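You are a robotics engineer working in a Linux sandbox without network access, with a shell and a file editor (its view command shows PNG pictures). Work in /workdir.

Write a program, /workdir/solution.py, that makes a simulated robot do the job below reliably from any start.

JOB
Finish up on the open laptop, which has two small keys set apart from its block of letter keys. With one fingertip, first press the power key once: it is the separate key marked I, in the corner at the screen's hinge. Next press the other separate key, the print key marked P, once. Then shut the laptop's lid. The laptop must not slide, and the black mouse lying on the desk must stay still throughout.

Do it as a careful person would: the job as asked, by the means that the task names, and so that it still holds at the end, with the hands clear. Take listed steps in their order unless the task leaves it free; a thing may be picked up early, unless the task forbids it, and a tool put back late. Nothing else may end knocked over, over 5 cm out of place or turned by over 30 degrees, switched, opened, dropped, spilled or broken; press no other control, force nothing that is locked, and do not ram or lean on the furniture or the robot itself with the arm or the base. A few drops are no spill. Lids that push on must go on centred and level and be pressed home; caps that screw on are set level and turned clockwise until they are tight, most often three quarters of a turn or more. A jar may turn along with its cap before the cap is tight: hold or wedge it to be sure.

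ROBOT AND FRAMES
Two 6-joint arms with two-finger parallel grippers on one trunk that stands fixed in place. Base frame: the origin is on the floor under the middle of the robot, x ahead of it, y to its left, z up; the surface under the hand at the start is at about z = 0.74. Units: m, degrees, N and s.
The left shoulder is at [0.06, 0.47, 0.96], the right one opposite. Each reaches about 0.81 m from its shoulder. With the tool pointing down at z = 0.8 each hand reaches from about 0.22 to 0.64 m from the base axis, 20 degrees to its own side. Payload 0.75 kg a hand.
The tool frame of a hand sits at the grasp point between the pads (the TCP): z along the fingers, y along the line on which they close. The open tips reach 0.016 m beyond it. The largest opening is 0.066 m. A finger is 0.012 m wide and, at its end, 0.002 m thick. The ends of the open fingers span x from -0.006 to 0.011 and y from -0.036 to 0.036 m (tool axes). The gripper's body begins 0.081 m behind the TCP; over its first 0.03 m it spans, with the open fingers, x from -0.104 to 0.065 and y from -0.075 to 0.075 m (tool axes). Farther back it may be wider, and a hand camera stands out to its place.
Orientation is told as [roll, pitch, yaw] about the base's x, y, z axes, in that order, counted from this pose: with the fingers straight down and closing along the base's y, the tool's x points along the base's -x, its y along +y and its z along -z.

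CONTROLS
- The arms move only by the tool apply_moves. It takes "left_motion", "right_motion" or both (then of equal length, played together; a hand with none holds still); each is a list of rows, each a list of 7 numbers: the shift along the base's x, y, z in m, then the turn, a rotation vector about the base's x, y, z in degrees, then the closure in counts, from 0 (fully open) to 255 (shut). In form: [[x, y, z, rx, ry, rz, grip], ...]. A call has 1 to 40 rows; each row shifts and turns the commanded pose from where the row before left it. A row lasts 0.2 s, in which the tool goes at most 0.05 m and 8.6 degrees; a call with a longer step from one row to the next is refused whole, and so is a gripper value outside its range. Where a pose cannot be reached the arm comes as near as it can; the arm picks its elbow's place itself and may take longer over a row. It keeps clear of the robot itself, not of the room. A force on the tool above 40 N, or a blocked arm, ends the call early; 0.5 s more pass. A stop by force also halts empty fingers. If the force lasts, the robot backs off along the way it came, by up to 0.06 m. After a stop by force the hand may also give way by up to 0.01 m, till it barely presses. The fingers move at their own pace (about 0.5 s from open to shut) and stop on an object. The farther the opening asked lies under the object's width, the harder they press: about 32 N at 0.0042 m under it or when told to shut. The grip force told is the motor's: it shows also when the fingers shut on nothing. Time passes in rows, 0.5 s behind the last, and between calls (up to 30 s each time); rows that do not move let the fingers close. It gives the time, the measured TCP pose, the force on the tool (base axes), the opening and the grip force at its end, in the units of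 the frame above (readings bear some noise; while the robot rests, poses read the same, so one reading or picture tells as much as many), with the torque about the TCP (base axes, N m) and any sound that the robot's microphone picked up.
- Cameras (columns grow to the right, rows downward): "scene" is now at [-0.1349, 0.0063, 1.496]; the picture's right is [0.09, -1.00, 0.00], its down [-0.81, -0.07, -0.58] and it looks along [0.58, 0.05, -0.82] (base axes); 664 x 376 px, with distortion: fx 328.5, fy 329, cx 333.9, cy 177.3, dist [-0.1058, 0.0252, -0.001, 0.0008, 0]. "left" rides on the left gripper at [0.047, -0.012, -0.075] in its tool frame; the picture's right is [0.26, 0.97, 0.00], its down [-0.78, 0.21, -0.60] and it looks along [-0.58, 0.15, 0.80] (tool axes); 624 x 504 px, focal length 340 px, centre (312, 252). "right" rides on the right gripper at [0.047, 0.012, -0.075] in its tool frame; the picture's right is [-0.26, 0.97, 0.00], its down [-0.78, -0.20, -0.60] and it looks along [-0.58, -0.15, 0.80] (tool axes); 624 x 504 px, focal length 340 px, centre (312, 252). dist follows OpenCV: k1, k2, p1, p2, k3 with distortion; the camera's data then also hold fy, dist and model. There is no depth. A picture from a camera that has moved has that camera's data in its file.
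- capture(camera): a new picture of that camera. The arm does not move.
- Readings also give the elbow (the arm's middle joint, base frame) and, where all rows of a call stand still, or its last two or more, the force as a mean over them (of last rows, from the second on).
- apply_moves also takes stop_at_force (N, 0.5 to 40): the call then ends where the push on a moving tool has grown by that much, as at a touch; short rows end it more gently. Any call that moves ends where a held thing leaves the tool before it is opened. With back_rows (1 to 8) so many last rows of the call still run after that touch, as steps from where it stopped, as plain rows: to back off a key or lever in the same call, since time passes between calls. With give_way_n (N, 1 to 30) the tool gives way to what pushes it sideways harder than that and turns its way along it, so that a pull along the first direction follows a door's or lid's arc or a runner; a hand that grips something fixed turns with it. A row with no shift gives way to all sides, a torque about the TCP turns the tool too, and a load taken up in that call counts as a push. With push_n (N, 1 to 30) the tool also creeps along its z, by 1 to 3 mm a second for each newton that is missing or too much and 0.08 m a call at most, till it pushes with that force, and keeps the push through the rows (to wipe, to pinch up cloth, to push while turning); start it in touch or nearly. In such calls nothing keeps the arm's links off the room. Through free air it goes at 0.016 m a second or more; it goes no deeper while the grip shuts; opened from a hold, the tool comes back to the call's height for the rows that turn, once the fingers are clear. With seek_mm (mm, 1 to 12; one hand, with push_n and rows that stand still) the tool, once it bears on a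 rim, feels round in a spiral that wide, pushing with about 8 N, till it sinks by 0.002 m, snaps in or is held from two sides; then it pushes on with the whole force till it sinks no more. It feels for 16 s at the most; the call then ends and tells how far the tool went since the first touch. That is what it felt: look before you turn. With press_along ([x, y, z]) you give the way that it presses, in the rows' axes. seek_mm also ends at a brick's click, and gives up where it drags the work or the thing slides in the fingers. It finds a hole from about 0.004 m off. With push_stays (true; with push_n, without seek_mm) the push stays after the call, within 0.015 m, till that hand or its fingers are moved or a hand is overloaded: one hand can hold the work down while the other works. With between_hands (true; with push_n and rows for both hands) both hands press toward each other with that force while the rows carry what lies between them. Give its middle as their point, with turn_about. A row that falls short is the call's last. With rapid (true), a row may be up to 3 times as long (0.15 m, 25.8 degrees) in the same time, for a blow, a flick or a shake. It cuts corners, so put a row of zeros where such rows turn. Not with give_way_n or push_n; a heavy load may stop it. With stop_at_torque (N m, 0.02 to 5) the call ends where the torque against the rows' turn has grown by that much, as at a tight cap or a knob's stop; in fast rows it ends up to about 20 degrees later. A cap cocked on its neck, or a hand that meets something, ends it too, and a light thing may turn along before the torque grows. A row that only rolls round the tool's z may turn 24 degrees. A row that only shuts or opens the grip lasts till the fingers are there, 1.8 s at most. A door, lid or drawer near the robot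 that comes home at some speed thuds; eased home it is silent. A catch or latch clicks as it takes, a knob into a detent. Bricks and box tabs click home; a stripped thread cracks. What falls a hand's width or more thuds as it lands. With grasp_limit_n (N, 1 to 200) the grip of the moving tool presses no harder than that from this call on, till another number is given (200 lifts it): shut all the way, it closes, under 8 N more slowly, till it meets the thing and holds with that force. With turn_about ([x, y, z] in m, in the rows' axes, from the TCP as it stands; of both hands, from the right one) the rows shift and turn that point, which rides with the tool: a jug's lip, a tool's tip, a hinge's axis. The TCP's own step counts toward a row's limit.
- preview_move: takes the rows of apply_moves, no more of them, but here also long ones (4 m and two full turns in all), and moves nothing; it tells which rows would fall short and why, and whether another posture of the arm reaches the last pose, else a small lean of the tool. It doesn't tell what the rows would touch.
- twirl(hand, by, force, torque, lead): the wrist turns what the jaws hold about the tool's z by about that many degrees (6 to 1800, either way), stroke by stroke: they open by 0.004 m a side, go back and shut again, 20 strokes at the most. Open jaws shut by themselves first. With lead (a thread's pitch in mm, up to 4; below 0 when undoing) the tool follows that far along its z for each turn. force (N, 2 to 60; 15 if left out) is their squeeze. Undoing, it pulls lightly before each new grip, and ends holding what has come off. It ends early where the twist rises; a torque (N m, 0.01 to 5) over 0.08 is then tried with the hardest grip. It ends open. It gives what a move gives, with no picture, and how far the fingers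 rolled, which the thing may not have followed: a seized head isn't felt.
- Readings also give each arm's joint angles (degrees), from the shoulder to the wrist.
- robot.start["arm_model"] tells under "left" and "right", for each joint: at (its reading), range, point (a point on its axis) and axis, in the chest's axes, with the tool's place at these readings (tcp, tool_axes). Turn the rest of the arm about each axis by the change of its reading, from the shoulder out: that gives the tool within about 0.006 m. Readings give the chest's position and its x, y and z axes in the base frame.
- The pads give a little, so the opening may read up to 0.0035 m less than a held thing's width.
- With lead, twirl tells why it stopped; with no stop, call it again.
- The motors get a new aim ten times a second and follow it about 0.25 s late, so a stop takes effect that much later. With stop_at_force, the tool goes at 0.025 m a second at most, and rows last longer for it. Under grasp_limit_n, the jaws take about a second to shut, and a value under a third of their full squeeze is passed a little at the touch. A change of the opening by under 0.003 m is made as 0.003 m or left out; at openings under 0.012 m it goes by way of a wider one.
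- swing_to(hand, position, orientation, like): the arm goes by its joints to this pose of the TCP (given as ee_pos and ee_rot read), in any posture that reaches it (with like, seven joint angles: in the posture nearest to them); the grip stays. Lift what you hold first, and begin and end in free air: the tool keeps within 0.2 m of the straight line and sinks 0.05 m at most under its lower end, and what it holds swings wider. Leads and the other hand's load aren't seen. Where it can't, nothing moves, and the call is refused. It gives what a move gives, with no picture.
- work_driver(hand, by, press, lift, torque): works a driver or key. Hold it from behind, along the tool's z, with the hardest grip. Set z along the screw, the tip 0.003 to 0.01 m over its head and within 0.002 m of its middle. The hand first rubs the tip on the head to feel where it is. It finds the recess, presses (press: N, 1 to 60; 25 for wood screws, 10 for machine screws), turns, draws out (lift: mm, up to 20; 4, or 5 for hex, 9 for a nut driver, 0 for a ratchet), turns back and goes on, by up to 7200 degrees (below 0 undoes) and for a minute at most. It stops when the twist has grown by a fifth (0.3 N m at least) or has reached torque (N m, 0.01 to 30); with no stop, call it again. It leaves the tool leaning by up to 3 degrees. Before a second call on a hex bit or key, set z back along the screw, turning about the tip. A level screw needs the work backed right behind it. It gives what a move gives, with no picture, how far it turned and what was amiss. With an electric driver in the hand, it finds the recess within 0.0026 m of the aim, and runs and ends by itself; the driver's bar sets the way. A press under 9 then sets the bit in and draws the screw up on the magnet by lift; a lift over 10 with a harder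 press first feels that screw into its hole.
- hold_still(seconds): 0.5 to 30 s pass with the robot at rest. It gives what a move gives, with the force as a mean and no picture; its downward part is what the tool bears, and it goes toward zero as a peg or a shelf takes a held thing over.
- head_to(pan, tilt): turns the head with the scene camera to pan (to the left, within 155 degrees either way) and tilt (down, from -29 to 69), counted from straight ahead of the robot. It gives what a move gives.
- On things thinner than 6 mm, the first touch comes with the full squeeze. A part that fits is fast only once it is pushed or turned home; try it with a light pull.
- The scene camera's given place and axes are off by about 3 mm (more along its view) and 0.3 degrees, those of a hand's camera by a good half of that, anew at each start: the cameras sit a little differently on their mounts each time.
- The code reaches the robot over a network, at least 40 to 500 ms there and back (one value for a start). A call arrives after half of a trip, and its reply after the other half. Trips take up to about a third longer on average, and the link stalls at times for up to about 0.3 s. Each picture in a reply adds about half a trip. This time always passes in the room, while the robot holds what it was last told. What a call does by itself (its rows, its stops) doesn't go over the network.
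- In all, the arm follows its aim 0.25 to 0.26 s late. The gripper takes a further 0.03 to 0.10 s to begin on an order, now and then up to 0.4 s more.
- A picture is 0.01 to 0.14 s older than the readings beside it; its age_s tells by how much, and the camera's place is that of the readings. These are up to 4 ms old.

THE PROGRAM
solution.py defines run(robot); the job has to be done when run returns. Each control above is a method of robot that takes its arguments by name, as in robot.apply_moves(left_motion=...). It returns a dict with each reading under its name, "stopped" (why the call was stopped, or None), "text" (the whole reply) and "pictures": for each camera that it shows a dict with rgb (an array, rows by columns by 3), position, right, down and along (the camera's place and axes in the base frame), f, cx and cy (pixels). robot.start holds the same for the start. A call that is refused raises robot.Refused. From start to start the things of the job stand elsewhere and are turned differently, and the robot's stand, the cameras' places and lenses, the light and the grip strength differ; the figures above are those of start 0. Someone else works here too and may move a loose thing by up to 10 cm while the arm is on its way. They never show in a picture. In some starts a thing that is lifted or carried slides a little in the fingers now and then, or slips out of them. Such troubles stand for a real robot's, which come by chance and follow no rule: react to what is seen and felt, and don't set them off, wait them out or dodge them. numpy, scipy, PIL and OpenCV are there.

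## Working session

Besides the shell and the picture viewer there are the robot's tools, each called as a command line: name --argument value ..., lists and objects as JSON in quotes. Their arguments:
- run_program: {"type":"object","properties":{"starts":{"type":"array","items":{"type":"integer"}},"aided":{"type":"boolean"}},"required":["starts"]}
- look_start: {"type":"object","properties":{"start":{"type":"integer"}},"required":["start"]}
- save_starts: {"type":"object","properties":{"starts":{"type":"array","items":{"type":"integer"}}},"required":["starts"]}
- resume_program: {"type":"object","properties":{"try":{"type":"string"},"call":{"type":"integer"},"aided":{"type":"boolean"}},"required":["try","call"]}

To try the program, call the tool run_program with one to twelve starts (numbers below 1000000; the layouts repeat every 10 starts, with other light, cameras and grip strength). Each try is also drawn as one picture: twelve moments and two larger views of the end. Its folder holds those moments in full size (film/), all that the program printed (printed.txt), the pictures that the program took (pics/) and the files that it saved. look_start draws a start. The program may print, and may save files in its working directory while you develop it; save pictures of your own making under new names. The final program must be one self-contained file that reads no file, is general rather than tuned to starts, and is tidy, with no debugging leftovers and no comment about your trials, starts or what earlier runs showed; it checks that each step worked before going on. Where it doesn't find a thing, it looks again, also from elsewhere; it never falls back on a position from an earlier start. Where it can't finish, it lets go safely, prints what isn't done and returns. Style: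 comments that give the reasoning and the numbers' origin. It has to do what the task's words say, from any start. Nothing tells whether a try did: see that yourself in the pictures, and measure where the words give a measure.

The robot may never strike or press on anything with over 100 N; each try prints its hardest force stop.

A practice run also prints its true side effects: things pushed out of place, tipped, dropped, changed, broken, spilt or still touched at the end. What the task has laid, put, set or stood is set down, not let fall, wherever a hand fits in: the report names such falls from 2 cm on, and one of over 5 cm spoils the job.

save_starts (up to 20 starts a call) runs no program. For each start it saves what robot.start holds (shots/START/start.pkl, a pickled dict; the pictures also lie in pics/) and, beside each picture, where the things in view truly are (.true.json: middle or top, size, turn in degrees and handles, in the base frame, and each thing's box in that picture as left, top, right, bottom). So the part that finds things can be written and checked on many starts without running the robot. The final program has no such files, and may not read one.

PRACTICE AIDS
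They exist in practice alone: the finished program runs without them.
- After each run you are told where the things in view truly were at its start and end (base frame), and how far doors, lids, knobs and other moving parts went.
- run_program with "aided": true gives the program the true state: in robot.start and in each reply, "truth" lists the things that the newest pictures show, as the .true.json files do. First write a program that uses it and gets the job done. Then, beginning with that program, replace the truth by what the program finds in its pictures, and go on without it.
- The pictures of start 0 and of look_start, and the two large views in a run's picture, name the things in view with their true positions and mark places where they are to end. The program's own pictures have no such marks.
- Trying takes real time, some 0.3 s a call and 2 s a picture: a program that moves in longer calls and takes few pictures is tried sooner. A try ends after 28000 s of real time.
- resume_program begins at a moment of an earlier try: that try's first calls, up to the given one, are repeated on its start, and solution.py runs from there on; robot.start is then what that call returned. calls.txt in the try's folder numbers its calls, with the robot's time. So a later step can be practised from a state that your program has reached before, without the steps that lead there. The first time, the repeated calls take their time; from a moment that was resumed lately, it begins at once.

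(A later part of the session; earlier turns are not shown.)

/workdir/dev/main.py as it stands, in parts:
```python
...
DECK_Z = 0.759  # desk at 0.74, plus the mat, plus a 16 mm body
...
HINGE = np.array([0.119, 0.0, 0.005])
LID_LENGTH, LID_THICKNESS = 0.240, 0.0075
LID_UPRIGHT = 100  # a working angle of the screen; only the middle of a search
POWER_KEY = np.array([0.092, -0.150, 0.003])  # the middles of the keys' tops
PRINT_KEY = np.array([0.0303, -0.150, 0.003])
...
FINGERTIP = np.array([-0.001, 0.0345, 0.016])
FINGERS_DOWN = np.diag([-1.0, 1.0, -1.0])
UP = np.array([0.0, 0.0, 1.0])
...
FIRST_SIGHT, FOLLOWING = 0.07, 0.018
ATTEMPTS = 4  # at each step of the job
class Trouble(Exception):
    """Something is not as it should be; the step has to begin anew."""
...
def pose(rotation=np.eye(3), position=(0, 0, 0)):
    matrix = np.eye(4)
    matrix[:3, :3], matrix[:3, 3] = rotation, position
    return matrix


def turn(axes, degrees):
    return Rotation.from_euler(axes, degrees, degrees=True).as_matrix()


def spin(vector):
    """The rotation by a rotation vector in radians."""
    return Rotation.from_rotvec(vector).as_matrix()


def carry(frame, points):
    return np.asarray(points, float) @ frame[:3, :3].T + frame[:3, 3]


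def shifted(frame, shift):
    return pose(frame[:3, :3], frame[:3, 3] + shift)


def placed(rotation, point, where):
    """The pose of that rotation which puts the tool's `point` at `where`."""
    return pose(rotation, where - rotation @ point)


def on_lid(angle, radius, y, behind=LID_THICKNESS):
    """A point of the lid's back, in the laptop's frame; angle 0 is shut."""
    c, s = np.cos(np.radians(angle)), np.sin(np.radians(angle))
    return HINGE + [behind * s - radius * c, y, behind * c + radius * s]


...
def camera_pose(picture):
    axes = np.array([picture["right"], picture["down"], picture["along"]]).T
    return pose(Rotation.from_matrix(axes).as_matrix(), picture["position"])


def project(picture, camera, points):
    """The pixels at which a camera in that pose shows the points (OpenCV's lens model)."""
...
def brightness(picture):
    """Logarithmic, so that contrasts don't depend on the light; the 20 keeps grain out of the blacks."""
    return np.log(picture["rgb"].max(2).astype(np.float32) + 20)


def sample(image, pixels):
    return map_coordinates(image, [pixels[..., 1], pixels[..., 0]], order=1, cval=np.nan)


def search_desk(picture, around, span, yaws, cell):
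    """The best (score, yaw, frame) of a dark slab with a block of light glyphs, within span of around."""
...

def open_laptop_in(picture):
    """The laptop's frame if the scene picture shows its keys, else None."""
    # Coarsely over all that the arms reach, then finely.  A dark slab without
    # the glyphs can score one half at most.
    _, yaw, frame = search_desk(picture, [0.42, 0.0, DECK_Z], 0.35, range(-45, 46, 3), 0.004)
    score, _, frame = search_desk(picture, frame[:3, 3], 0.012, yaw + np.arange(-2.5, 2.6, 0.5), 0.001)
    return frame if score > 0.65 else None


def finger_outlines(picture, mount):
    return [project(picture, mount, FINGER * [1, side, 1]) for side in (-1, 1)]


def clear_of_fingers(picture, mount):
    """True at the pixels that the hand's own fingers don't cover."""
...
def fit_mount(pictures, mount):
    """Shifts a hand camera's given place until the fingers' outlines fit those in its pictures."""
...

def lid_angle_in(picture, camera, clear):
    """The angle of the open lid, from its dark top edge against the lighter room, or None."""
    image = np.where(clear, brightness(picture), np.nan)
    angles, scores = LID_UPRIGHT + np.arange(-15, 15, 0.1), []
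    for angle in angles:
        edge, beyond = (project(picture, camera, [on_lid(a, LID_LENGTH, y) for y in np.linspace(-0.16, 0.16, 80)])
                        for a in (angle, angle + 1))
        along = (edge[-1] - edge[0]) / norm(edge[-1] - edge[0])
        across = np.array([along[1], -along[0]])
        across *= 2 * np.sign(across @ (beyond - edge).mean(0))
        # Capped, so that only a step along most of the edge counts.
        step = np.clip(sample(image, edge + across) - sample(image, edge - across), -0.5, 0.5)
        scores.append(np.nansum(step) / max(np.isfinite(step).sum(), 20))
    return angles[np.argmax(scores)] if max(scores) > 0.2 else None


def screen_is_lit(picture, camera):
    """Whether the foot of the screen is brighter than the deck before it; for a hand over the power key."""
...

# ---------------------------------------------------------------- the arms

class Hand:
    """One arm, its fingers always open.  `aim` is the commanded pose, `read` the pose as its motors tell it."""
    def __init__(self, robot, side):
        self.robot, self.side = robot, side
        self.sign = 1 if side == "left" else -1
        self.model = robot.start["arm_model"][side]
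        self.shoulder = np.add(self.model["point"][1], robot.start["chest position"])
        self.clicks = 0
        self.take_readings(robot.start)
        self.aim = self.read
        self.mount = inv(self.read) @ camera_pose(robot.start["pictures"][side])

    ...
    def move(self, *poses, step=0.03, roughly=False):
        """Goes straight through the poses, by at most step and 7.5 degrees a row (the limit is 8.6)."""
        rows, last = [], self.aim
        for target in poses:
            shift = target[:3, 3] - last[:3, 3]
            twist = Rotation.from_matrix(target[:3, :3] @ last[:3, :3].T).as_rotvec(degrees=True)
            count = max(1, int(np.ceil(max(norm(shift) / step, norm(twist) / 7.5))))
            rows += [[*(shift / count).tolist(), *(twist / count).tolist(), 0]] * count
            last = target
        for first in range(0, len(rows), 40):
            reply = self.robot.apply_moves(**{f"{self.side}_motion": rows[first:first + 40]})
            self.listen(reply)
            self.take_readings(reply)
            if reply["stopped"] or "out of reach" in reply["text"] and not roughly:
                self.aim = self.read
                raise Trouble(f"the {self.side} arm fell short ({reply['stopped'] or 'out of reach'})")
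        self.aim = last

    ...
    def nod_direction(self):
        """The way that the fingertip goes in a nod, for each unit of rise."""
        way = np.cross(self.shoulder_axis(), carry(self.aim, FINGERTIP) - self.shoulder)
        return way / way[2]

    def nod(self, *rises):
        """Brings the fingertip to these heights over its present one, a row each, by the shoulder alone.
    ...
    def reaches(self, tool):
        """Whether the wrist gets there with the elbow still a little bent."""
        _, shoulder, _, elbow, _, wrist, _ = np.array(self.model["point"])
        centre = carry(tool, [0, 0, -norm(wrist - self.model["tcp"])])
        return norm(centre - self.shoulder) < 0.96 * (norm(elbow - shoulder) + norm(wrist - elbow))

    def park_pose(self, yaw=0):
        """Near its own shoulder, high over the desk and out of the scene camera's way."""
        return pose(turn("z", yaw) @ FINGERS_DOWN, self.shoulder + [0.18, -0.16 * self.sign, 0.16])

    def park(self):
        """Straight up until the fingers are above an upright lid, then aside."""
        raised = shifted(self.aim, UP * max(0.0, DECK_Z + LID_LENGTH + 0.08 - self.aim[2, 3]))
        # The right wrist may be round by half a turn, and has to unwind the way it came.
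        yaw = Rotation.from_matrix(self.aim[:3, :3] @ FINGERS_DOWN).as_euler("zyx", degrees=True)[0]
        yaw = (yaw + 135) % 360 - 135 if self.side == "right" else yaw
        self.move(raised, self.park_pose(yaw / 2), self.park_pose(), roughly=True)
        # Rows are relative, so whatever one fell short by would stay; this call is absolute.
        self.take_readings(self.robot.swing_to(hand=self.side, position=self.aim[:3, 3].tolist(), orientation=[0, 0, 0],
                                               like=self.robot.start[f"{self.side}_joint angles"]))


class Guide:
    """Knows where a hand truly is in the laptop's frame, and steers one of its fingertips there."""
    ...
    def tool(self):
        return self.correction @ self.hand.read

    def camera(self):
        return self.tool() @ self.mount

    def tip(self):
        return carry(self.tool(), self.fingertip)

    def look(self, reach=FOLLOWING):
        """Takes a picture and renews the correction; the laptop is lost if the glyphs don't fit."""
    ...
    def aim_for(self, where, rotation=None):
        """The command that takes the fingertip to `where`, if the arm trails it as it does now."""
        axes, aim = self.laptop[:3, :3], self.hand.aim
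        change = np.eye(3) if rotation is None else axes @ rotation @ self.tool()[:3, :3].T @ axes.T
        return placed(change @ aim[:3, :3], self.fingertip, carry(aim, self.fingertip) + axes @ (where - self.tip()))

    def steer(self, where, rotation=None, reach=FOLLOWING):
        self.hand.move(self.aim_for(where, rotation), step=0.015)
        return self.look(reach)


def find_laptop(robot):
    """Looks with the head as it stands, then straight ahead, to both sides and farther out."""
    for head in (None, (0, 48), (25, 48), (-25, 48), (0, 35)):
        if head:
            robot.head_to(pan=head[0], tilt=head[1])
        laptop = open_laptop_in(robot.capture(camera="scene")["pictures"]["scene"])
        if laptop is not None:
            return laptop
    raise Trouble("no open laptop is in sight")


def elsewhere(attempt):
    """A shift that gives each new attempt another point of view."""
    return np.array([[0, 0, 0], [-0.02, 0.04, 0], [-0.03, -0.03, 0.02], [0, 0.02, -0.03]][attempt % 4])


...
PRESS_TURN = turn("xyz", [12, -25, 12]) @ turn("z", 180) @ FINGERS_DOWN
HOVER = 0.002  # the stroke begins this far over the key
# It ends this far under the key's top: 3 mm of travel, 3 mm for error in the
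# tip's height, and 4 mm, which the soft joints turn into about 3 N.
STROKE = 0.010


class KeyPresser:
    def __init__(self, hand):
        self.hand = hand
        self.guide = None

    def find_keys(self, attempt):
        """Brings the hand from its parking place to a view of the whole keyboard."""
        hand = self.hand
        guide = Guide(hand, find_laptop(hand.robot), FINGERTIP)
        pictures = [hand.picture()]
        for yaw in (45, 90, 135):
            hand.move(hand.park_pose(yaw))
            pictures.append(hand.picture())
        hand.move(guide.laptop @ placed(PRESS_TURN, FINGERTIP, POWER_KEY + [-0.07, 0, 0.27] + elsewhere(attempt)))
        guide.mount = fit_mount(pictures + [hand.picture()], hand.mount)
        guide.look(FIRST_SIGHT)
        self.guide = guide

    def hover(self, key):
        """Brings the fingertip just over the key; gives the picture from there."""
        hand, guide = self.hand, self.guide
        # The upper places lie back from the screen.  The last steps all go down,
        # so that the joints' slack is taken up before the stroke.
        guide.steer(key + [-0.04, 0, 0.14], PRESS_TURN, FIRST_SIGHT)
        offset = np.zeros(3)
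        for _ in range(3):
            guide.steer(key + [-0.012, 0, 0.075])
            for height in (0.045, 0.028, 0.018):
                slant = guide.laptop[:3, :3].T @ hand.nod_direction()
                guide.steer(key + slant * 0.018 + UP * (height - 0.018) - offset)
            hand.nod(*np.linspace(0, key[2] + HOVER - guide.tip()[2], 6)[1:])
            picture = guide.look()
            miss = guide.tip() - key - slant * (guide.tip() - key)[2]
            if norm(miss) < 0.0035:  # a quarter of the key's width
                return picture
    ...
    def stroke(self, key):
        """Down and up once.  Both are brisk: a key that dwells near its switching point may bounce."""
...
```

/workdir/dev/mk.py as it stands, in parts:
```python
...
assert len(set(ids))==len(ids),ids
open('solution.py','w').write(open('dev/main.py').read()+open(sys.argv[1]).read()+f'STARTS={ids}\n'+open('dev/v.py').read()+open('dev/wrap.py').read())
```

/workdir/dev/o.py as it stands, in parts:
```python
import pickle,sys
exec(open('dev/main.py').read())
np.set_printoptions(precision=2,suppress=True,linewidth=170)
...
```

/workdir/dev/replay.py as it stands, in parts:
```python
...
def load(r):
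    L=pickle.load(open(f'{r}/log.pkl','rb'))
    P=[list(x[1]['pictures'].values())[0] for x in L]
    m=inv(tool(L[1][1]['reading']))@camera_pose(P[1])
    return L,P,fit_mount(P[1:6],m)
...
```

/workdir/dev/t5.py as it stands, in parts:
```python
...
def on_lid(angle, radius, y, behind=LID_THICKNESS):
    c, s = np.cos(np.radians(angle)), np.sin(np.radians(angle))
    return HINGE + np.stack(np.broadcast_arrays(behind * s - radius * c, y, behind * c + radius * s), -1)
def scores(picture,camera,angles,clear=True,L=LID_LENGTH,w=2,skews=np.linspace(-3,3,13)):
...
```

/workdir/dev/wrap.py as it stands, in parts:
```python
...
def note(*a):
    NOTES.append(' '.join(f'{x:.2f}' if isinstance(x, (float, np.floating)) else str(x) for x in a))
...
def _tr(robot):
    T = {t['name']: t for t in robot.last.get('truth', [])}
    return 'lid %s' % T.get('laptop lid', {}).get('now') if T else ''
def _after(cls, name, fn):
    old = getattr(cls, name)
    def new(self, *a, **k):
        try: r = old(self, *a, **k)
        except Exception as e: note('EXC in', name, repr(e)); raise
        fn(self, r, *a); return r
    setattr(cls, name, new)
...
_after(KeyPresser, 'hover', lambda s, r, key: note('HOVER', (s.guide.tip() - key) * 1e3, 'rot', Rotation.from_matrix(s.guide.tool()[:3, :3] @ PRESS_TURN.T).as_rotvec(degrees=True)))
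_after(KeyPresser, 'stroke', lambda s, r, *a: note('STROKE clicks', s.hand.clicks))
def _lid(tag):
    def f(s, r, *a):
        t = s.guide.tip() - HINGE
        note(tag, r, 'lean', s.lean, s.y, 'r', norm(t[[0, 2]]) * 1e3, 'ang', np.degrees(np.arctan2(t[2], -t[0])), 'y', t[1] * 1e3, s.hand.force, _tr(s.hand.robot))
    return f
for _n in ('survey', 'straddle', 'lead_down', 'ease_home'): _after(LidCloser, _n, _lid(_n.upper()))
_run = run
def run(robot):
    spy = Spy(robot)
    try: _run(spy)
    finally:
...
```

```bash
cd /workdir; cp dev/main.py dev/main_v2.py; python - <<'EOF'
s=open('dev/main.py').read()
def rep(a,b):
    global s
    assert s.count(a)==1,(s.count(a),a)
    s=s.replace(a,b)
def between(a,b,new):
    global s
    i=s.index(a); j=s.index(b,i) if b else len(s)
    s=s[:i]+new+s[j:]
rep("    return HINGE + [behind * s - radius * c, y, behind * c + radius * s]",
    "    return HINGE + np.stack(np.broadcast_arrays(behind * s - radius * c, y, behind * c + radius * s), -1)")
rep('"""A point of the lid\'s back, in','"""Points of the lid\'s back, in')
rep("LID_LENGTH, LID_THICKNESS = 0.240, 0.0075\nLID_UPRIGHT = 100  # a working angle of the screen; only the middle of a search\n","LID_LENGTH, LID_THICKNESS = 0.238, 0.0075\n")
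between("def open_laptop_in","def finger_outlines",'''def lid_angle_in(picture, camera, angles, clear=True):
    """That one of the angles at which the lid's dark edge stands against the lighter room, or None."""
    # The edge may run a little askew, since the camera's pose is uncertain by about a degree.
    ys = np.linspace(-0.16, 0.16, 80)
    trials = angles[:, None, None] + np.linspace(-2, 2, 9)[:, None] * ys / 0.16
    edge, beyond = (project(picture, camera, on_lid(trials + more, LID_LENGTH, ys)) for more in (0, 1))
    across = (edge[..., -1:, ::-1] - edge[..., :1, ::-1]) * [1, -1]
    across = across * ((beyond - edge) * across).sum(-1, keepdims=True)
    across *= 2 / norm(across, axis=-1, keepdims=True)
    # Saturating, so that only a step along most of the edge counts.
    image = np.where(clear, brightness(picture), np.nan)
    step = np.tanh(sample(image, edge + across) - sample(image, edge - across))
    scores = (np.nansum(step, -1) / np.maximum(np.isfinite(step).sum(-1), 20)).max(1)
    return angles[scores.argmax()] if scores.max() > 0.3 else None


def open_laptop_in(picture):
    """The laptop's frame and its lid's angle if the scene picture shows it open, else None."""
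    # Coarsely over all that the arms reach, then finely.  A dark slab without
    # the glyphs can score one half at most.
    _, yaw, frame = search_desk(picture, [0.42, 0.0, DECK_Z], 0.35, range(-45, 46, 3), 0.004)
    score, _, frame = search_desk(picture, frame[:3, 3], 0.012, yaw + np.arange(-2.5, 2.6, 0.5), 0.001)
    # Under 65 degrees the lid hides the keys from a hand above them.
    angle = lid_angle_in(picture, inv(frame) @ camera_pose(picture), np.arange(65, 135, 0.5))
    return (frame, angle) if score > 0.65 and angle is not None else None


''')
between("def lid_angle_in(picture, camera, clear):","# ---------------------------------------------------------------- the arms",'''def screen_is_lit(picture, camera, angle):
    """Whether the foot of the screen is brighter than the deck before it; for a hand over the power key."""
    image = brightness(picture)
    screen = on_lid(angle, np.linspace(0.025, 0.06, 8)[:, None], np.linspace(-0.14, 0, 20), behind=0.0)
    deck = np.linspace([0.1, -0.13, 0.0], [0.1, 0.0, 0.0], 20)
    screen, deck = (np.nanmedian(sample(image, project(picture, camera, points))) for points in (screen, deck))
    return screen > deck


''')
between("def find_laptop","def elsewhere",'''def glance(robot):
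    return open_laptop_in(robot.capture(camera="scene")["pictures"]["scene"])


def find_laptop(robot):
    """Looks with the head as it stands, then to both sides, farther out and straight ahead."""
    for head in (None, (25, 48), (-25, 48), (0, 35), (0, 50)):
        if head:
            robot.head_to(pan=head[0], tilt=head[1])
        if found := glance(robot):
            return found
    raise Trouble("no open laptop is in sight")


''')
between("HOVER = 0.002",None,'''HOVER = 0.002  # the stroke begins this far over the key
# The stroke's aim lies this far under the key's top: 3 mm of travel, 3 mm for
# error in the tip's height, and 12 mm, which the soft joints turn into about
# 8 N.  So the key is driven home at once and does not dwell, and bounce, at its
# switching point.
STROKE = 0.018


class KeyPresser:
    """Presses keys with one open finger of the right hand."""

    def __init__(self, hand):
        self.hand = hand
        self.guide = self.lid_angle = None
        self.pressed = set()

    def find_keys(self, attempt):
        """Brings the hand from its parking place to a view of the whole keyboard."""
        hand = self.hand
        laptop, self.lid_angle = find_laptop(hand.robot)
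        self.guide = Guide(hand, laptop, FINGERTIP)
        pictures = [hand.picture()]
        for yaw in (45, 90, 135):
            hand.move(hand.park_pose(yaw))
            pictures.append(hand.picture())
        hand.move(laptop @ placed(PRESS_TURN, FINGERTIP, POWER_KEY + [-0.07, 0, 0.27] + elsewhere(attempt)))
        self.guide.mount = fit_mount(pictures + [hand.picture()], hand.mount)
        self.guide.look(FIRST_SIGHT)

    def hover(self, key):
        """Brings the fingertip just over the key."""
        hand, guide = self.hand, self.guide
        # The upper places lie back from the screen.  The last steps all go down,
        # so that the joints' slack is taken up before the stroke.
        guide.steer(key + [-0.04, 0, 0.14], PRESS_TURN, FIRST_SIGHT)
        offset = np.zeros(3)
        for _ in range(3):
            guide.steer(key + [-0.012, 0, 0.075], PRESS_TURN)
            for height in (0.045, 0.028, 0.018):
                slant = guide.laptop[:3, :3].T @ hand.nod_direction()
                guide.steer(key + slant * 0.018 + UP * (height - 0.018) - offset)
            hand.nod(*np.linspace(0, key[2] + HOVER - guide.tip()[2], 6)[1:])
            guide.look()
            miss = guide.tip() - key - slant * (guide.tip() - key)[2]
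            if norm(miss) < 0.0045:  # a third of the key's width
                return
            offset += miss / 2  # the other half is chance
            hand.nod(0.035, 0.055)
        raise Trouble("the fingertip does not come to rest over the key")

    def press(self, name, key, attempt):
        """One stroke; a key that has answered is never pressed again, whatever happens afterward."""
        if name in self.pressed:
            return
        hand = self.hand
        if hand.parked:
            self.find_keys(attempt)
        before = hand.clicks
        try:
            self.hover(key)
            hand.nod(key[2] - STROKE - self.guide.tip()[2])
            hand.nod(0.035, 0.055)  # the shoulder's friction swallows about 20 mm of a reversal
        finally:
            if hand.clicks > before:
                self.pressed.add(name)
            if hand.clicks > before + 1:
                print(f"The {name} key clicked {hand.clicks - before} times in its one stroke.")
        if key is POWER_KEY:
            if screen_is_lit(hand.picture(), self.guide.camera(), self.lid_angle):
                self.pressed.add(name)
            elif name in self.pressed:
                print("The power key clicked, but the screen is dark.")
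        if name not in self.pressed:
            raise Trouble(f"the {name} key did not answer")


# ---------------------------------------------------------------- the lid

# The lid's edge rides between the open fingers, and only the far fingertip bears
# on it.  Nothing is gripped, so an error in the arc cannot drag the laptop.
PUSH_RADIUS = LID_LENGTH - 0.035  # the fingertip stays on the lid even with 2 cm of error
RUN_UP = 9  # degrees behind the lid, 32 mm there: that puts the edge midway between the fingers


class LidCloser:
    """Leads the lid down with the hand that is nearer to it."""

    def __init__(self, robot, hands):
        self.robot, self.hands = robot, hands
        self.hand = self.guide = self.lean = self.y = self.angle = None

    def tool_at(self, angle, drawn_back=0.0):
        """The pose with the far fingertip on the lid's back at that angle, or drawn back from there."""
        # The fingers point away from the shoulder for reach, and straight down toward the end.
        axis = np.cross(HINGE - carry(inv(self.guide.laptop), self.hand.shoulder), UP)
        lean = np.radians(self.lean) * np.clip((angle - 20) / 70, 0, 1)
        rotation = spin(axis / norm(axis) * lean) @ turn("z", -90 * self.hand.sign) @ FINGERS_DOWN
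        return placed(rotation, self.guide.fingertip + [0, 0, drawn_back], on_lid(angle, PUSH_RADIUS, self.y))

    def follow(self, tools, step):
        self.hand.move(*[self.guide.aim_for(carry(tool, self.guide.fingertip), tool[:3, :3]) for tool in tools],
                       step=step)

    def survey(self, attempt):
        """Chooses the hand and its hold, and brings it over the lid's edge by way of a view of the keyboard."""
        laptop, self.angle = find_laptop(self.robot)
        hand = self.hand = min(self.hands, key=lambda hand: norm(hand.shoulder - carry(laptop, HINGE)))
        guide = self.guide = Guide(hand, laptop, FINGERTIP * [1, hand.sign, 1])
        # As upright and as near the lid's middle as the arm's length allows.
        for self.lean, self.y in [(lean, hand.sign * y) for lean in range(10, 31, 5) for y in (0.04, 0.07, 0.10)]:
            if hand.reaches(shifted(laptop @ self.tool_at(self.angle + RUN_UP), 0.04 * UP)):
                break
        # The camera looks inward from beside the fingers, so the hand stands over the keyboard's end.
        view = np.array([-0.01, 0.15 * hand.sign, 0.33]) + elsewhere(attempt)
        hand.move(laptop @ pose(turn("z", -90 * hand.sign) @ FINGERS_DOWN, view))
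        guide.look(FIRST_SIGHT)
        self.follow([self.tool_at(self.angle + RUN_UP, 0.11)], 0.03)
        self.follow([self.tool_at(self.angle + RUN_UP, 0.07)], 0.015)
        # Seen from here, the edge gives its place between the fingers whatever error the correction has left.
        picture = hand.picture()
        angle = lid_angle_in(picture, guide.camera(), self.angle + np.arange(-8, 8, 0.2),
                             clear_of_fingers(picture, guide.mount))
        if angle is None:
            raise Trouble("the lid's edge is not under the hand")
        self.angle = angle

    def lead_down(self):
        """Takes the edge between the fingers and follows its arc until the lid is nearly shut."""
        start = self.angle + RUN_UP
        self.follow([self.tool_at(start, 0.07), self.tool_at(start)], 0.012)
        # One degree a row (2 cm/s) until the finger bears on the lid, then two.
        angles = np.r_[np.arange(start, max(6, self.angle - 5), -1.0), np.arange(self.angle - 5, 6, -2.0)]
        try:
            self.follow([self.tool_at(angle) for angle in angles], 0.02)
        finally:
            x, _, z = self.guide.tip() - HINGE
            self.angle = min(self.angle, np.degrees(np.arctan2(z, -x)))

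    def ease_home(self):
        """Lowers the fingertip by 3 mm at a time until it stalls, which has to be at the height of a shut lid."""
        hand, free = self.hand, self.hand.force[2]
        for _ in range(20):
            before = hand.read[2, 3]
            hand.move(shifted(hand.aim, -0.003 * UP), step=0.001)
            free = min(free, hand.force[2])
            if before - hand.read[2, 3] < 0.0015 and hand.force[2] > free + 4:
                # 15 mm is the most that the correction can be out by this far from where it was taken.
                if abs(self.guide.tip()[2] - HINGE[2] - LID_THICKNESS) < 0.015:
                    return
        raise Trouble("the lid does not come home")

    def shut(self, attempt):
        if self.guide is None or glance(self.robot):
            self.survey(attempt)
        else:  # part way down the lid hides the keys; it stands where the finger left it
            self.follow([self.tool_at(LID_CLEAR, 0.11), self.tool_at(self.angle + RUN_UP, 0.11)], 0.03)
        self.lead_down()
        self.ease_home()
        self.hand.park()
        if glance(self.robot):
            raise Trouble("the laptop is still open")


# ---------------------------------------------------------------- the job

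def park_all(robot, hands):
    """Takes the hands clear; tells whether they got there."""
    for hand in hands:
        for _ in range(ATTEMPTS):
            try:
                if not hand.parked:
                    hand.park()
            except (Trouble, robot.Refused) as trouble:
                print(f"Parking the {hand.side} hand: {trouble}.")
    return all(hand.parked for hand in hands)


def persist(robot, hands, name, step):
    """Tries a step until it works, each time anew from the parking places; tells whether it did."""
    for attempt in range(ATTEMPTS):
        try:
            step(attempt)
            return True
        except (Trouble, robot.Refused) as trouble:
            print(f"While trying to {name}: {trouble}.")
            if not park_all(robot, hands):
                break
    return False


def run(robot):
    hands = Hand(robot, "left"), Hand(robot, "right")
    presser, closer = KeyPresser(hands[1]), LidCloser(robot, hands)

    def shut_lid(attempt):
        if not park_all(robot, hands):
            raise Trouble("a hand is in the lid's way")
        closer.shut(attempt)

    steps = {"press the power key": lambda attempt: presser.press("power", POWER_KEY, attempt),
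             "press the print key": lambda attempt: presser.press("print", PRINT_KEY, attempt),
             "shut the lid": shut_lid}
    left_to_do = list(steps)
    if park_all(robot, hands):
        while left_to_do and persist(robot, hands, left_to_do[0], steps[left_to_do[0]]):
            left_to_do.pop(0)
    if not park_all(robot, hands):
        left_to_do.append("take the hands clear")
    print(f"Not done: {', '.join(left_to_do)}." if left_to_do else "Both keys were pressed and the lid is shut.")
''')
rep("[self.tool_at(LID_CLEAR, 0.11), self.tool_at(self.angle + RUN_UP, 0.11)]","[self.tool_at(self.angle + RUN_UP, 0.11)]")
rep("        self.clicks = 0\n","        self.clicks, self.parked = 0, False\n")
rep("        rows, last = [], self.aim\n","        rows, last, self.parked = [], self.aim, False\n")
rep('''                                               like=self.robot.start[f"{self.side}_joint angles"]))
''','''                                               like=self.robot.start[f"{self.side}_joint angles"]))
        self.parked = True
''')
open('dev/main.py','w').write(s)
w=open('dev/wrap.py').read()
i=w.index("_after(KeyPresser, 'stroke'"); j=w.index("_run = run")
w=w[:i]+'''def _lid(tag):
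    def f(s, r, *a):
        t = s.guide.tip() - HINGE
        note(tag, 'angle', s.angle, 'lean', s.lean, s.y, 'r', norm(t[[0, 2]]) * 1e3, 'ang', np.degrees(np.arctan2(t[2], -t[0])), 'y', t[1] * 1e3, 'h', (t[2] - LID_THICKNESS) * 1e3, s.hand.force, _tr(s.hand.robot))
    return f
for _n in ('survey', 'follow', 'ease_home'): _after(LidCloser, _n, _lid(_n.upper()))
_find = find_laptop
def find_laptop(robot):
    r = _find(robot); note('FOUND', r[0][:3, 3] * 1e3, r[1], _tr(robot)); return r
'''+w[j:]
open('dev/wrap.py','w').write(w)
EOF
cat dev/main.py dev/wrap.py > solution.py; python - <<'EOF'
import sys,pickle,glob
sys.path.insert(0,'/workdir/dev')
from main import *
for f in sorted(glob.glob('/workdir/runs/02[23]*/log.pkl')):
    for cam,rep in pickle.load(open(f,'rb')):
        if cam!='scene': continue
        T={t['name']:t for t in rep.get('truth',[])}
        r=open_laptop_in(rep['pictures']['scene'])
        print(T.get('laptop lid',{}).get('now'),r and r[1],end=' | ')
    print()
EOF
```

```text
100.2 99.0 | 87.9 86.5 | 70.4 69.0 | 52.2 None | 36.4 None | 22.7 None | 6.7 None | 5.9 None | 4.9 None | 3.8 None | 2.9 None | 2.0 None | 1.1 None | 0.1 None | -0.0 None | -0.0 None | 
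100.1 100.5 | 90.3 90.0 | 71.8 71.0 | 53.1 None | 37.7 None | 24.0 None | 8.0 None | 6.8 None | 6.0 None | 4.9 None | 4.1 None | 3.1 None | 2.3 None | 1.2 None | 0.5 None | -0.0 None | -0.0 None | -0.0 None | 
100.2 99.5 | 92.5 91.5 | 75.4 74.0 | 56.8 None | 38.7 None | 24.1 None | 6.2 None | 5.0 None | 4.2 None | 3.4 None | 2.4 None | 1.6 None | 0.4 None | -0.0 None | -0.0 None | -0.0 None | 
100.2 99.5 | 101.0 100.0 | 
100.2 99.5 | 100.6 100.0 | 
100.2 99.5 | 100.6 100.0 | 
```

run_program --starts '[40,41,42,43,44,45,46,47,48,49]' --aided true

```text
start 40: the program ran to its end; ended at 96 s after 69 calls; force stops 0; side effects: none; picture: runs/032_start40/film.png
truly, at the start (base frame, m): laptop power key middle [0.472, -0.07, 0.759], slid to -0.0 (shut 0.0, open 0.003); laptop print key middle [0.41, -0.07, 0.759], slid to -0.0 (shut 0.0, open 0.003); laptop lid middle [0.524, 0.08, 0.88], turned to 100.2 degrees (shut 0.0, open 105.0); mouse middle [0.397, -0.207, 0.76], turned 130.0 degrees; laptop middle [0.38, 0.08, 0.751], turned -90.0 degrees; desk mat middle [0.38, 0.0, 0.741], turned -90.0 degrees; laptop cord middle [0.513, 0.225, 0.745]
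truly, at the end (base frame, m): laptop power key middle [0.472, -0.069, 0.759], slid to -0.0 (shut 0.0, open 0.003); laptop lid middle [0.379, 0.08, 0.767], turned to -0.0 degrees (shut 0.0, open 105.0); mouse middle [0.4, -0.209, 0.76], turned 135.0 degrees; newspaper middle [0.56, 0.52, 0.896], its own corners [[0.436, 0.712, 0.896], [0.429, 0.332, 0.896], [0.684, 0.328, 0.897], [0.691, 0.708, 0.897]], 100% lying open; brush water cup middle [0.515, -0.365, 0.781], turned 0.0 degrees; scanner lid middle [0.574, 0.524, 0.89], turned to -0.0 degrees (shut 0.0, open 70.0)
truly, parts that move: laptop power key slides from 0 (shut) to 3 (open) mm: -0 at the start, -0 to 3 on the way, -0 at the end; laptop print key slides from 0 (shut) to 3 (open) mm: -0 at the start, -0 to 3 on the way, -0 at the end; laptop lid turns from 0 (shut) to 105 (open) degrees: 100.2 at the start, -0 to 100.7 on the way, -0 at the end; scanner lid turns from 0 (shut) to 70 (open) degrees: -0 at the start, -0 to -0 on the way, -0 at the end; printer output tray slides from 0 (shut) to 85 (open) mm: 75 at the start, 75 to 75 on the way, 75 at the end
Both keys were pressed and the lid is shut.

start 41: the program ran to its end; ended at 90 s after 68 calls; force stops 0; side effects: none; picture: runs/032_start41/film.png
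truly, at the start (base frame, m): laptop power key middle [0.472, -0.07, 0.759], slid to -0.0 (shut 0.0, open 0.003); laptop print key middle [0.41, -0.07, 0.759], slid to -0.0 (shut 0.0, open 0.003); laptop lid middle [0.524, 0.08, 0.88], turned to 100.2 degrees (shut 0.0, open 105.0); mouse middle [0.467, -0.17, 0.76], turned 19.0 degrees; laptop middle [0.38, 0.08, 0.751], turned -90.0 degrees; desk mat middle [0.38, 0.0, 0.741], turned -90.0 degrees; laptop cord middle [0.513, 0.225, 0.745]
truly, at the end (base frame, m): laptop power key middle [0.471, -0.07, 0.759], slid to -0.0 (shut 0.0, open 0.003); laptop lid middle [0.379, 0.08, 0.767], turned to -0.0 degrees (shut 0.0, open 105.0); mouse middle [0.467, -0.172, 0.76], turned 19.0 degrees; brush water cup middle [0.515, -0.365, 0.781], turned 0.0 degrees; newspaper middle [0.56, 0.52, 0.896], its own corners [[0.436, 0.712, 0.896], [0.429, 0.332, 0.896], [0.684, 0.328, 0.897], [0.691, 0.708, 0.897]], 100% lying open; laptop middle [0.379, 0.08, 0.751], turned -90.0 degrees
truly, parts that move: laptop power key slides from 0 (shut) to 3 (open) mm: -0 at the start, -0 to 3 on the way, -0 at the end; laptop print key slides from 0 (shut) to 3 (open) mm: -0 at the start, -0 to 3 on the way, -0 at the end; laptop lid turns from 0 (shut) to 105 (open) degrees: 100.2 at the start, -0 to 101.1 on the way, -0 at the end; scanner lid turns from 0 (shut) to 70 (open) degrees: -0 at the start, -0 to -0 on the way, -0 at the end; printer output tray slides from 0 (shut) to 85 (open) mm: 75 at the start, 75 to 75 on the way, 75 at the end
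Both keys were pressed and the lid is shut.

start 42: the program ran to its end; ended at 98 s after 66 calls; force stops 0; side effects: none; picture: runs/032_start42/film.png
truly, at the start (base frame, m): laptop power key middle [0.472, -0.12, 0.759], slid to -0.0 (shut 0.0, open 0.003); laptop print key middle [0.41, -0.12, 0.759], slid to -0.0 (shut 0.0, open 0.003); laptop lid middle [0.524, 0.03, 0.88], turned to 100.2 degrees (shut 0.0, open 105.0); mouse middle [0.464, -0.258, 0.76], turned -166.0 degrees; laptop middle [0.38, 0.03, 0.751], turned -90.0 degrees; desk mat middle [0.38, -0.05, 0.741], turned -90.0 degrees; laptop cord middle [0.513, 0.175, 0.745]
truly, at the end (base frame, m): laptop power key middle [0.471, -0.119, 0.759], slid to -0.0 (shut 0.0, open 0.003); laptop lid middle [0.378, 0.03, 0.767], turned to -0.0 degrees (shut 0.0, open 105.0); mouse middle [0.466, -0.259, 0.76], turned -166.0 degrees; newspaper middle [0.56, 0.47, 0.896], its own corners [[0.436, 0.662, 0.896], [0.429, 0.282, 0.896], [0.684, 0.278, 0.897], [0.691, 0.658, 0.897]], 100% lying open; scanner lid middle [0.574, 0.474, 0.89], turned to -0.0 degrees (shut 0.0, open 70.0); sheet of paper middle [0.57, 0.505, 0.897], its own corners [[0.484, 0.665, 0.897], [0.448, 0.37, 0.897], [0.656, 0.345, 0.896], [0.692, 0.64, 0.896]], 100% lying open; printer output tray middle [0.42, 0.505, 0.761], slid to 0.075 (shut 0.0, open 0.085)
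truly, parts that move: laptop power key slides from 0 (shut) to 3 (open) mm: -0 at the start, -0 to 3 on the way, -0 at the end; laptop print key slides from 0 (shut) to 3 (open) mm: -0 at the start, -0 to 3 on the way, -0 at the end; laptop lid turns from 0 (shut) to 105 (open) degrees: 100.2 at the start, -0 to 100.8 on the way, -0 at the end; scanner lid turns from 0 (shut) to 70 (open) degrees: -0 at the start, -0 to -0 on the way, -0 at the end; printer output tray slides from 0 (shut) to 85 (open) mm: 75 at the start, 75 to 75 on the way, 75 at the end
Both keys were pressed and the lid is shut.

start 43: the program ran to its end; ended at 103 s after 70 calls; force stops 0; side effects: none; picture: runs/032_start43/film.png
truly, at the start (base frame, m): laptop power key middle [0.472, -0.07, 0.759], slid to -0.0 (shut 0.0, open 0.003); laptop print key middle [0.41, -0.07, 0.759], slid to -0.0 (shut 0.0, open 0.003); laptop lid middle [0.524, 0.08, 0.88], turned to 100.1 degrees (shut 0.0, open 105.0); mouse middle [0.319, -0.184, 0.76], turned 131.0 degrees; laptop middle [0.38, 0.08, 0.751], turned -90.0 degrees; desk mat middle [0.38, 0.0, 0.741], turned -90.0 degrees; laptop cord middle [0.513, 0.225, 0.745]
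truly, at the end (base frame, m): laptop power key middle [0.471, -0.071, 0.759], slid to -0.0 (shut 0.0, open 0.003); laptop lid middle [0.379, 0.079, 0.767], turned to -0.0 degrees (shut 0.0, open 105.0); mouse middle [0.317, -0.185, 0.76], turned 127.0 degrees; newspaper middle [0.56, 0.52, 0.896], its own corners [[0.436, 0.712, 0.896], [0.429, 0.332, 0.896], [0.684, 0.328, 0.897], [0.691, 0.708, 0.897]], 100% lying open; brush water cup middle [0.515, -0.365, 0.781], turned 0.0 degrees; gift box lid middle [0.31, -0.59, 0.764], turned -82.0 degrees
truly, parts that move: laptop power key slides from 0 (shut) to 3 (open) mm: -0 at the start, -0 to 3 on the way, -0 at the end; laptop print key slides from 0 (shut) to 3 (open) mm: -0 at the start, -0 to 3 on the way, -0 at the end; laptop lid turns from 0 (shut) to 105 (open) degrees: 100.1 at the start, -0 to 100.8 on the way, -0 at the end; scanner lid turns from 0 (shut) to 70 (open) degrees: -0 at the start, -0 to -0 on the way, -0 at the end; printer output tray slides from 0 (shut) to 85 (open) mm: 75 at the start, 75 to 75 on the way, 75 at the end
Both keys were pressed and the lid is shut.

start 44: the program ran to its end; ended at 97 s after 70 calls; force stops 0; side effects: none; picture: runs/032_start44/film.png
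truly, at the start (base frame, m): laptop power key middle [0.522, -0.07, 0.759], slid to -0.0 (shut 0.0, open 0.003); laptop print key middle [0.46, -0.07, 0.759], slid to -0.0 (shut 0.0, open 0.003); laptop lid middle [0.574, 0.08, 0.88], turned to 100.2 degrees (shut 0.0, open 105.0); mouse middle [0.501, -0.194, 0.76], turned 63.0 degrees; desk mat middle [0.43, 0.0, 0.741], turned -90.0 degrees; laptop middle [0.43, 0.08, 0.751], turned -90.0 degrees
truly, at the end (base frame, m): laptop lid middle [0.429, 0.08, 0.767], turned to -0.0 degrees (shut 0.0, open 105.0); mouse middle [0.502, -0.194, 0.76], turned 63.0 degrees
truly, parts that move: laptop power key slides from 0 (shut) to 3 (open) mm: -0 at the start, -0 to 3 on the way, -0 at the end; laptop print key slides from 0 (shut) to 3 (open) mm: -0 at the start, -0 to 3 on the way, -0 at the end; laptop lid turns from 0 (shut) to 105 (open) degrees: 100.2 at the start, -0 to 101.6 on the way, -0 at the end; scanner lid turns from 0 (shut) to 70 (open) degrees: -0 at the start, -0 to -0 on the way, -0 at the end; printer output tray slides from 0 (shut) to 85 (open) mm: 75 at the start, 75 to 75 on the way, 75 at the end
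Both keys were pressed and the lid is shut.

start 45: the program ran to its end; ended at 119 s after 67 calls; force stops 0; side effects: none; picture: runs/032_start45/film.png
truly, at the start (base frame, m): laptop power key middle [0.472, -0.07, 0.759], slid to -0.0 (shut 0.0, open 0.003); laptop print key middle [0.41, -0.07, 0.759], slid to -0.0 (shut 0.0, open 0.003); laptop lid middle [0.524, 0.08, 0.88], turned to 100.1 degrees (shut 0.0, open 105.0); mouse middle [0.334, -0.213, 0.76], turned 178.0 degrees; laptop middle [0.38, 0.08, 0.751], turned -90.0 degrees; desk mat middle [0.38, 0.0, 0.741], turned -90.0 degrees; laptop cord middle [0.513, 0.225, 0.745]
truly, at the end (base frame, m): laptop power key middle [0.472, -0.07, 0.759], slid to -0.0 (shut 0.0, open 0.003); laptop lid middle [0.379, 0.079, 0.767], turned to -0.0 degrees (shut 0.0, open 105.0); mouse middle [0.334, -0.214, 0.76], turned 177.0 degrees; brush water cup middle [0.515, -0.365, 0.781], turned 0.0 degrees; newspaper middle [0.56, 0.52, 0.896], its own corners [[0.436, 0.712, 0.896], [0.429, 0.332, 0.896], [0.684, 0.328, 0.897], [0.691, 0.708, 0.897]], 100% lying open; laptop middle [0.379, 0.079, 0.751], turned -90.0 degrees
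truly, parts that move: laptop power key slides from 0 (shut) to 3 (open) mm: -0 at the start, -0 to 3 on the way, -0 at the end; laptop print key slides from 0 (shut) to 3 (open) mm: -0 at the start, -0 to 3 on the way, -0 at the end; laptop lid turns from 0 (shut) to 105 (open) degrees: 100.1 at the start, -0 to 101.4 on the way, -0 at the end; scanner lid turns from 0 (shut) to 70 (open) degrees: -0 at the start, -0 to -0 on the way, -0 at the end; printer output tray slides from 0 (shut) to 85 (open) mm: 75 at the start, 75 to 75 on the way, 75 at the end
Both keys were pressed and the lid is shut.

start 46: the program ran to its end; ended at 95 s after 70 calls; force stops 0; side effects: none; picture: runs/032_start46/film.png
truly, at the start (base frame, m): laptop power key middle [0.472, -0.12, 0.759], slid to -0.0 (shut 0.0, open 0.003); laptop print key middle [0.41, -0.12, 0.759], slid to -0.0 (shut 0.0, open 0.003); laptop lid middle [0.524, 0.03, 0.88], turned to 100.1 degrees (shut 0.0, open 105.0); mouse middle [0.351, -0.281, 0.76], turned 107.0 degrees; laptop middle [0.38, 0.03, 0.751], turned -90.0 degrees; desk mat middle [0.38, -0.05, 0.741], turned -90.0 degrees; laptop cord middle [0.513, 0.175, 0.745]
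truly, at the end (base frame, m): laptop lid middle [0.379, 0.03, 0.767], turned to -0.0 degrees (shut 0.0, open 105.0); mouse middle [0.352, -0.284, 0.76], turned 108.0 degrees; newspaper middle [0.56, 0.47, 0.896], its own corners [[0.436, 0.662, 0.896], [0.429, 0.282, 0.896], [0.684, 0.278, 0.897], [0.691, 0.658, 0.897]], 100% lying open; scanner lid middle [0.574, 0.474, 0.89], turned to -0.0 degrees (shut 0.0, open 70.0); printer output tray middle [0.42, 0.505, 0.761], slid to 0.075 (shut 0.0, open 0.085); sheet of paper middle [0.57, 0.505, 0.897], its own corners [[0.484, 0.665, 0.897], [0.448, 0.37, 0.897], [0.656, 0.345, 0.896], [0.692, 0.64, 0.896]], 100% lying open; brush water cup middle [0.515, -0.415, 0.781], turned 0.0 degrees
truly, parts that move: laptop power key slides from 0 (shut) to 3 (open) mm: -0 at the start, -0 to 3 on the way, -0 at the end; laptop print key slides from 0 (shut) to 3 (open) mm: -0 at the start, -0 to 3 on the way, -0 at the end; laptop lid turns from 0 (shut) to 105 (open) degrees: 100.1 at the start, -0 to 100.9 on the way, -0 at the end; scanner lid turns from 0 (shut) to 70 (open) degrees: -0 at the start, -0 to -0 on the way, -0 at the end; printer output tray slides from 0 (shut) to 85 (open) mm: 75 at the start, 75 to 75 on the way, 75 at the end; card reader cancel key slides from 0 (shut) to 3 (open) mm: -0 at the start, -0 to -0 on the way, -0 at the end; card reader zero key slides from 0 (shut) to 3 (open) mm: -0 at the start, -0 to -0 on the way, -0 at the end; card reader enter key slides from 0 (shut) to 3 (open) mm: -0 at the start, -0 to -0 on the way, -0 at the end
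Both keys were pressed and the lid is shut.

start 47: the program ran to its end; ended at 106 s after 66 calls; force stops 0; side effects: none; picture: runs/032_start47/film.png
truly, at the start (base frame, m): laptop power key middle [0.472, -0.07, 0.759], slid to -0.0 (shut 0.0, open 0.003); laptop print key middle [0.41, -0.07, 0.759], slid to -0.0 (shut 0.0, open 0.003); laptop lid middle [0.524, 0.08, 0.88], turned to 100.1 degrees (shut 0.0, open 105.0); mouse middle [0.327, -0.163, 0.76], turned 81.0 degrees; desk mat middle [0.38, 0.0, 0.741], turned -90.0 degrees; laptop middle [0.38, 0.08, 0.751], turned -90.0 degrees
truly, at the end (base frame, m): laptop power key middle [0.47, -0.071, 0.759], slid to -0.0 (shut 0.0, open 0.003); laptop print key middle [0.408, -0.071, 0.759], slid to -0.0 (shut 0.0, open 0.003); laptop lid middle [0.379, 0.079, 0.767], turned to -0.0 degrees (shut 0.0, open 105.0); mouse middle [0.327, -0.163, 0.76], turned 81.0 degrees; newspaper middle [0.56, 0.52, 0.896], its own corners [[0.436, 0.712, 0.896], [0.429, 0.332, 0.896], [0.684, 0.328, 0.897], [0.691, 0.708, 0.897]], 100% lying open; brush water cup middle [0.515, -0.365, 0.781], turned 0.0 degrees; laptop middle [0.379, 0.079, 0.751], turned -90.0 degrees
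truly, parts that move: laptop power key slides from 0 (shut) to 3 (open) mm: -0 at the start, -0 to 3 on the way, -0 at the end; laptop print key slides from 0 (shut) to 3 (open) mm: -0 at the start, -0 to 3 on the way, -0 at the end; laptop lid turns from 0 (shut) to 105 (open) degrees: 100.1 at the start, -0 to 101.4 on the way, -0 at the end; scanner lid turns from 0 (shut) to 70 (open) degrees: -0 at the start, -0 to -0 on the way, -0 at the end; printer output tray slides from 0 (shut) to 85 (open) mm: 75 at the start, 75 to 75 on the way, 75 at the end
Both keys were pressed and the lid is shut.

start 48: the program ran to its end; ended at 100 s after 68 calls; force stops 0; side effects: none; picture: runs/032_start48/film.png
truly, at the start (base frame, m): laptop power key middle [0.472, -0.02, 0.759], slid to -0.0 (shut 0.0, open 0.003); laptop print key middle [0.41, -0.02, 0.759], slid to -0.0 (shut 0.0, open 0.003); laptop lid middle [0.524, 0.13, 0.88], turned to 100.2 degrees (shut 0.0, open 105.0); mouse middle [0.335, -0.16, 0.76], turned -152.0 degrees; laptop middle [0.38, 0.13, 0.751], turned -90.0 degrees; desk mat middle [0.38, 0.05, 0.741], turned -90.0 degrees; laptop cord middle [0.513, 0.275, 0.745]; pattern sheet middle [0.46, 0.035, 0.74], its own corners [[0.562, -0.043, 0.74], [0.568, 0.105, 0.74], [0.358, 0.113, 0.74], [0.352, -0.035, 0.74]], 100% lying open
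truly, at the end (base frame, m): laptop power key middle [0.47, -0.021, 0.759], slid to -0.0 (shut 0.0, open 0.003); laptop lid middle [0.378, 0.129, 0.767], turned to -0.0 degrees (shut 0.0, open 105.0); mouse middle [0.333, -0.162, 0.76], turned -152.0 degrees; gift box lid middle [0.31, -0.54, 0.764], turned -82.0 degrees; laptop middle [0.378, 0.129, 0.751], turned -90.0 degrees; brush water cup middle [0.515, -0.315, 0.781], turned 0.0 degrees; gift box middle [0.31, -0.54, 0.754], turned -82.0 degrees
truly, parts that move: laptop power key slides from 0 (shut) to 3 (open) mm: -0 at the start, -0 to 3 on the way, -0 at the end; laptop print key slides from 0 (shut) to 3 (open) mm: -0 at the start, -0 to 3 on the way, -0 at the end; laptop lid turns from 0 (shut) to 105 (open) degrees: 100.2 at the start, -0 to 103 on the way, -0 at the end; scanner lid turns from 0 (shut) to 70 (open) degrees: -0 at the start, -0 to -0 on the way, -0 at the end; printer output tray slides from 0 (shut) to 85 (open) mm: 75 at the start, 75 to 75 on the way, 75 at the end; card reader one key slides from 0 (shut) to 3 (open) mm: -0 at the start, -0 to -0 on the way, -0 at the end; card reader two key slides from 0 (shut) to 3 (open) mm: -0 at the start, -0 to -0 on the way, -0 at the end
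The power key clicked 2 times in its one stroke.
The power key clicked, but the screen is dark.
While trying to shut the lid: the left arm fell short (out of reach).
Both keys were pressed and the lid is shut.

start 49: the program ran to its end; ended at 112 s after 67 calls; force stops 0; side effects: none; picture: runs/032_start49/film.png
truly, at the start (base frame, m): laptop power key middle [0.472, -0.07, 0.759], slid to -0.0 (shut 0.0, open 0.003); laptop print key middle [0.41, -0.07, 0.759], slid to -0.0 (shut 0.0, open 0.003); laptop lid middle [0.524, 0.08, 0.88], turned to 100.2 degrees (shut 0.0, open 105.0); mouse middle [0.482, -0.222, 0.76], turned -8.0 degrees; laptop middle [0.38, 0.08, 0.751], turned -90.0 degrees; desk mat middle [0.38, 0.0, 0.741], turned -90.0 degrees; laptop cord middle [0.513, 0.225, 0.745]
truly, at the end (base frame, m): laptop power key middle [0.471, -0.07, 0.759], slid to -0.0 (shut 0.0, open 0.003); laptop lid middle [0.379, 0.08, 0.767], turned to -0.0 degrees (shut 0.0, open 105.0); mouse middle [0.484, -0.223, 0.76], turned -7.0 degrees; newspaper middle [0.56, 0.52, 0.896], its own corners [[0.436, 0.712, 0.896], [0.429, 0.332, 0.896], [0.684, 0.328, 0.897], [0.691, 0.708, 0.897]], 100% lying open; brush water cup middle [0.515, -0.365, 0.781], turned 0.0 degrees; laptop middle [0.379, 0.08, 0.751], turned -90.0 degrees
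truly, parts that move: laptop power key slides from 0 (shut) to 3 (open) mm: -0 at the start, -0 to 3 on the way, -0 at the end; laptop print key slides from 0 (shut) to 3 (open) mm: -0 at the start, -0 to 3 on the way, -0 at the end; laptop lid turns from 0 (shut) to 105 (open) degrees: 100.2 at the start, -0 to 101.2 on the way, -0 at the end; card reader six key slides from 0 (shut) to 3 (open) mm: -0 at the start, -0 to -0 on the way, -0 at the end; scanner lid turns from 0 (shut) to 70 (open) degrees: -0 at the start, -0 to -0 on the way, -0 at the end; printer output tray slides from 0 (shut) to 85 (open) mm: 75 at the start, 75 to 75 on the way, 75 at the end
Both keys were pressed and the lid is shut.
```

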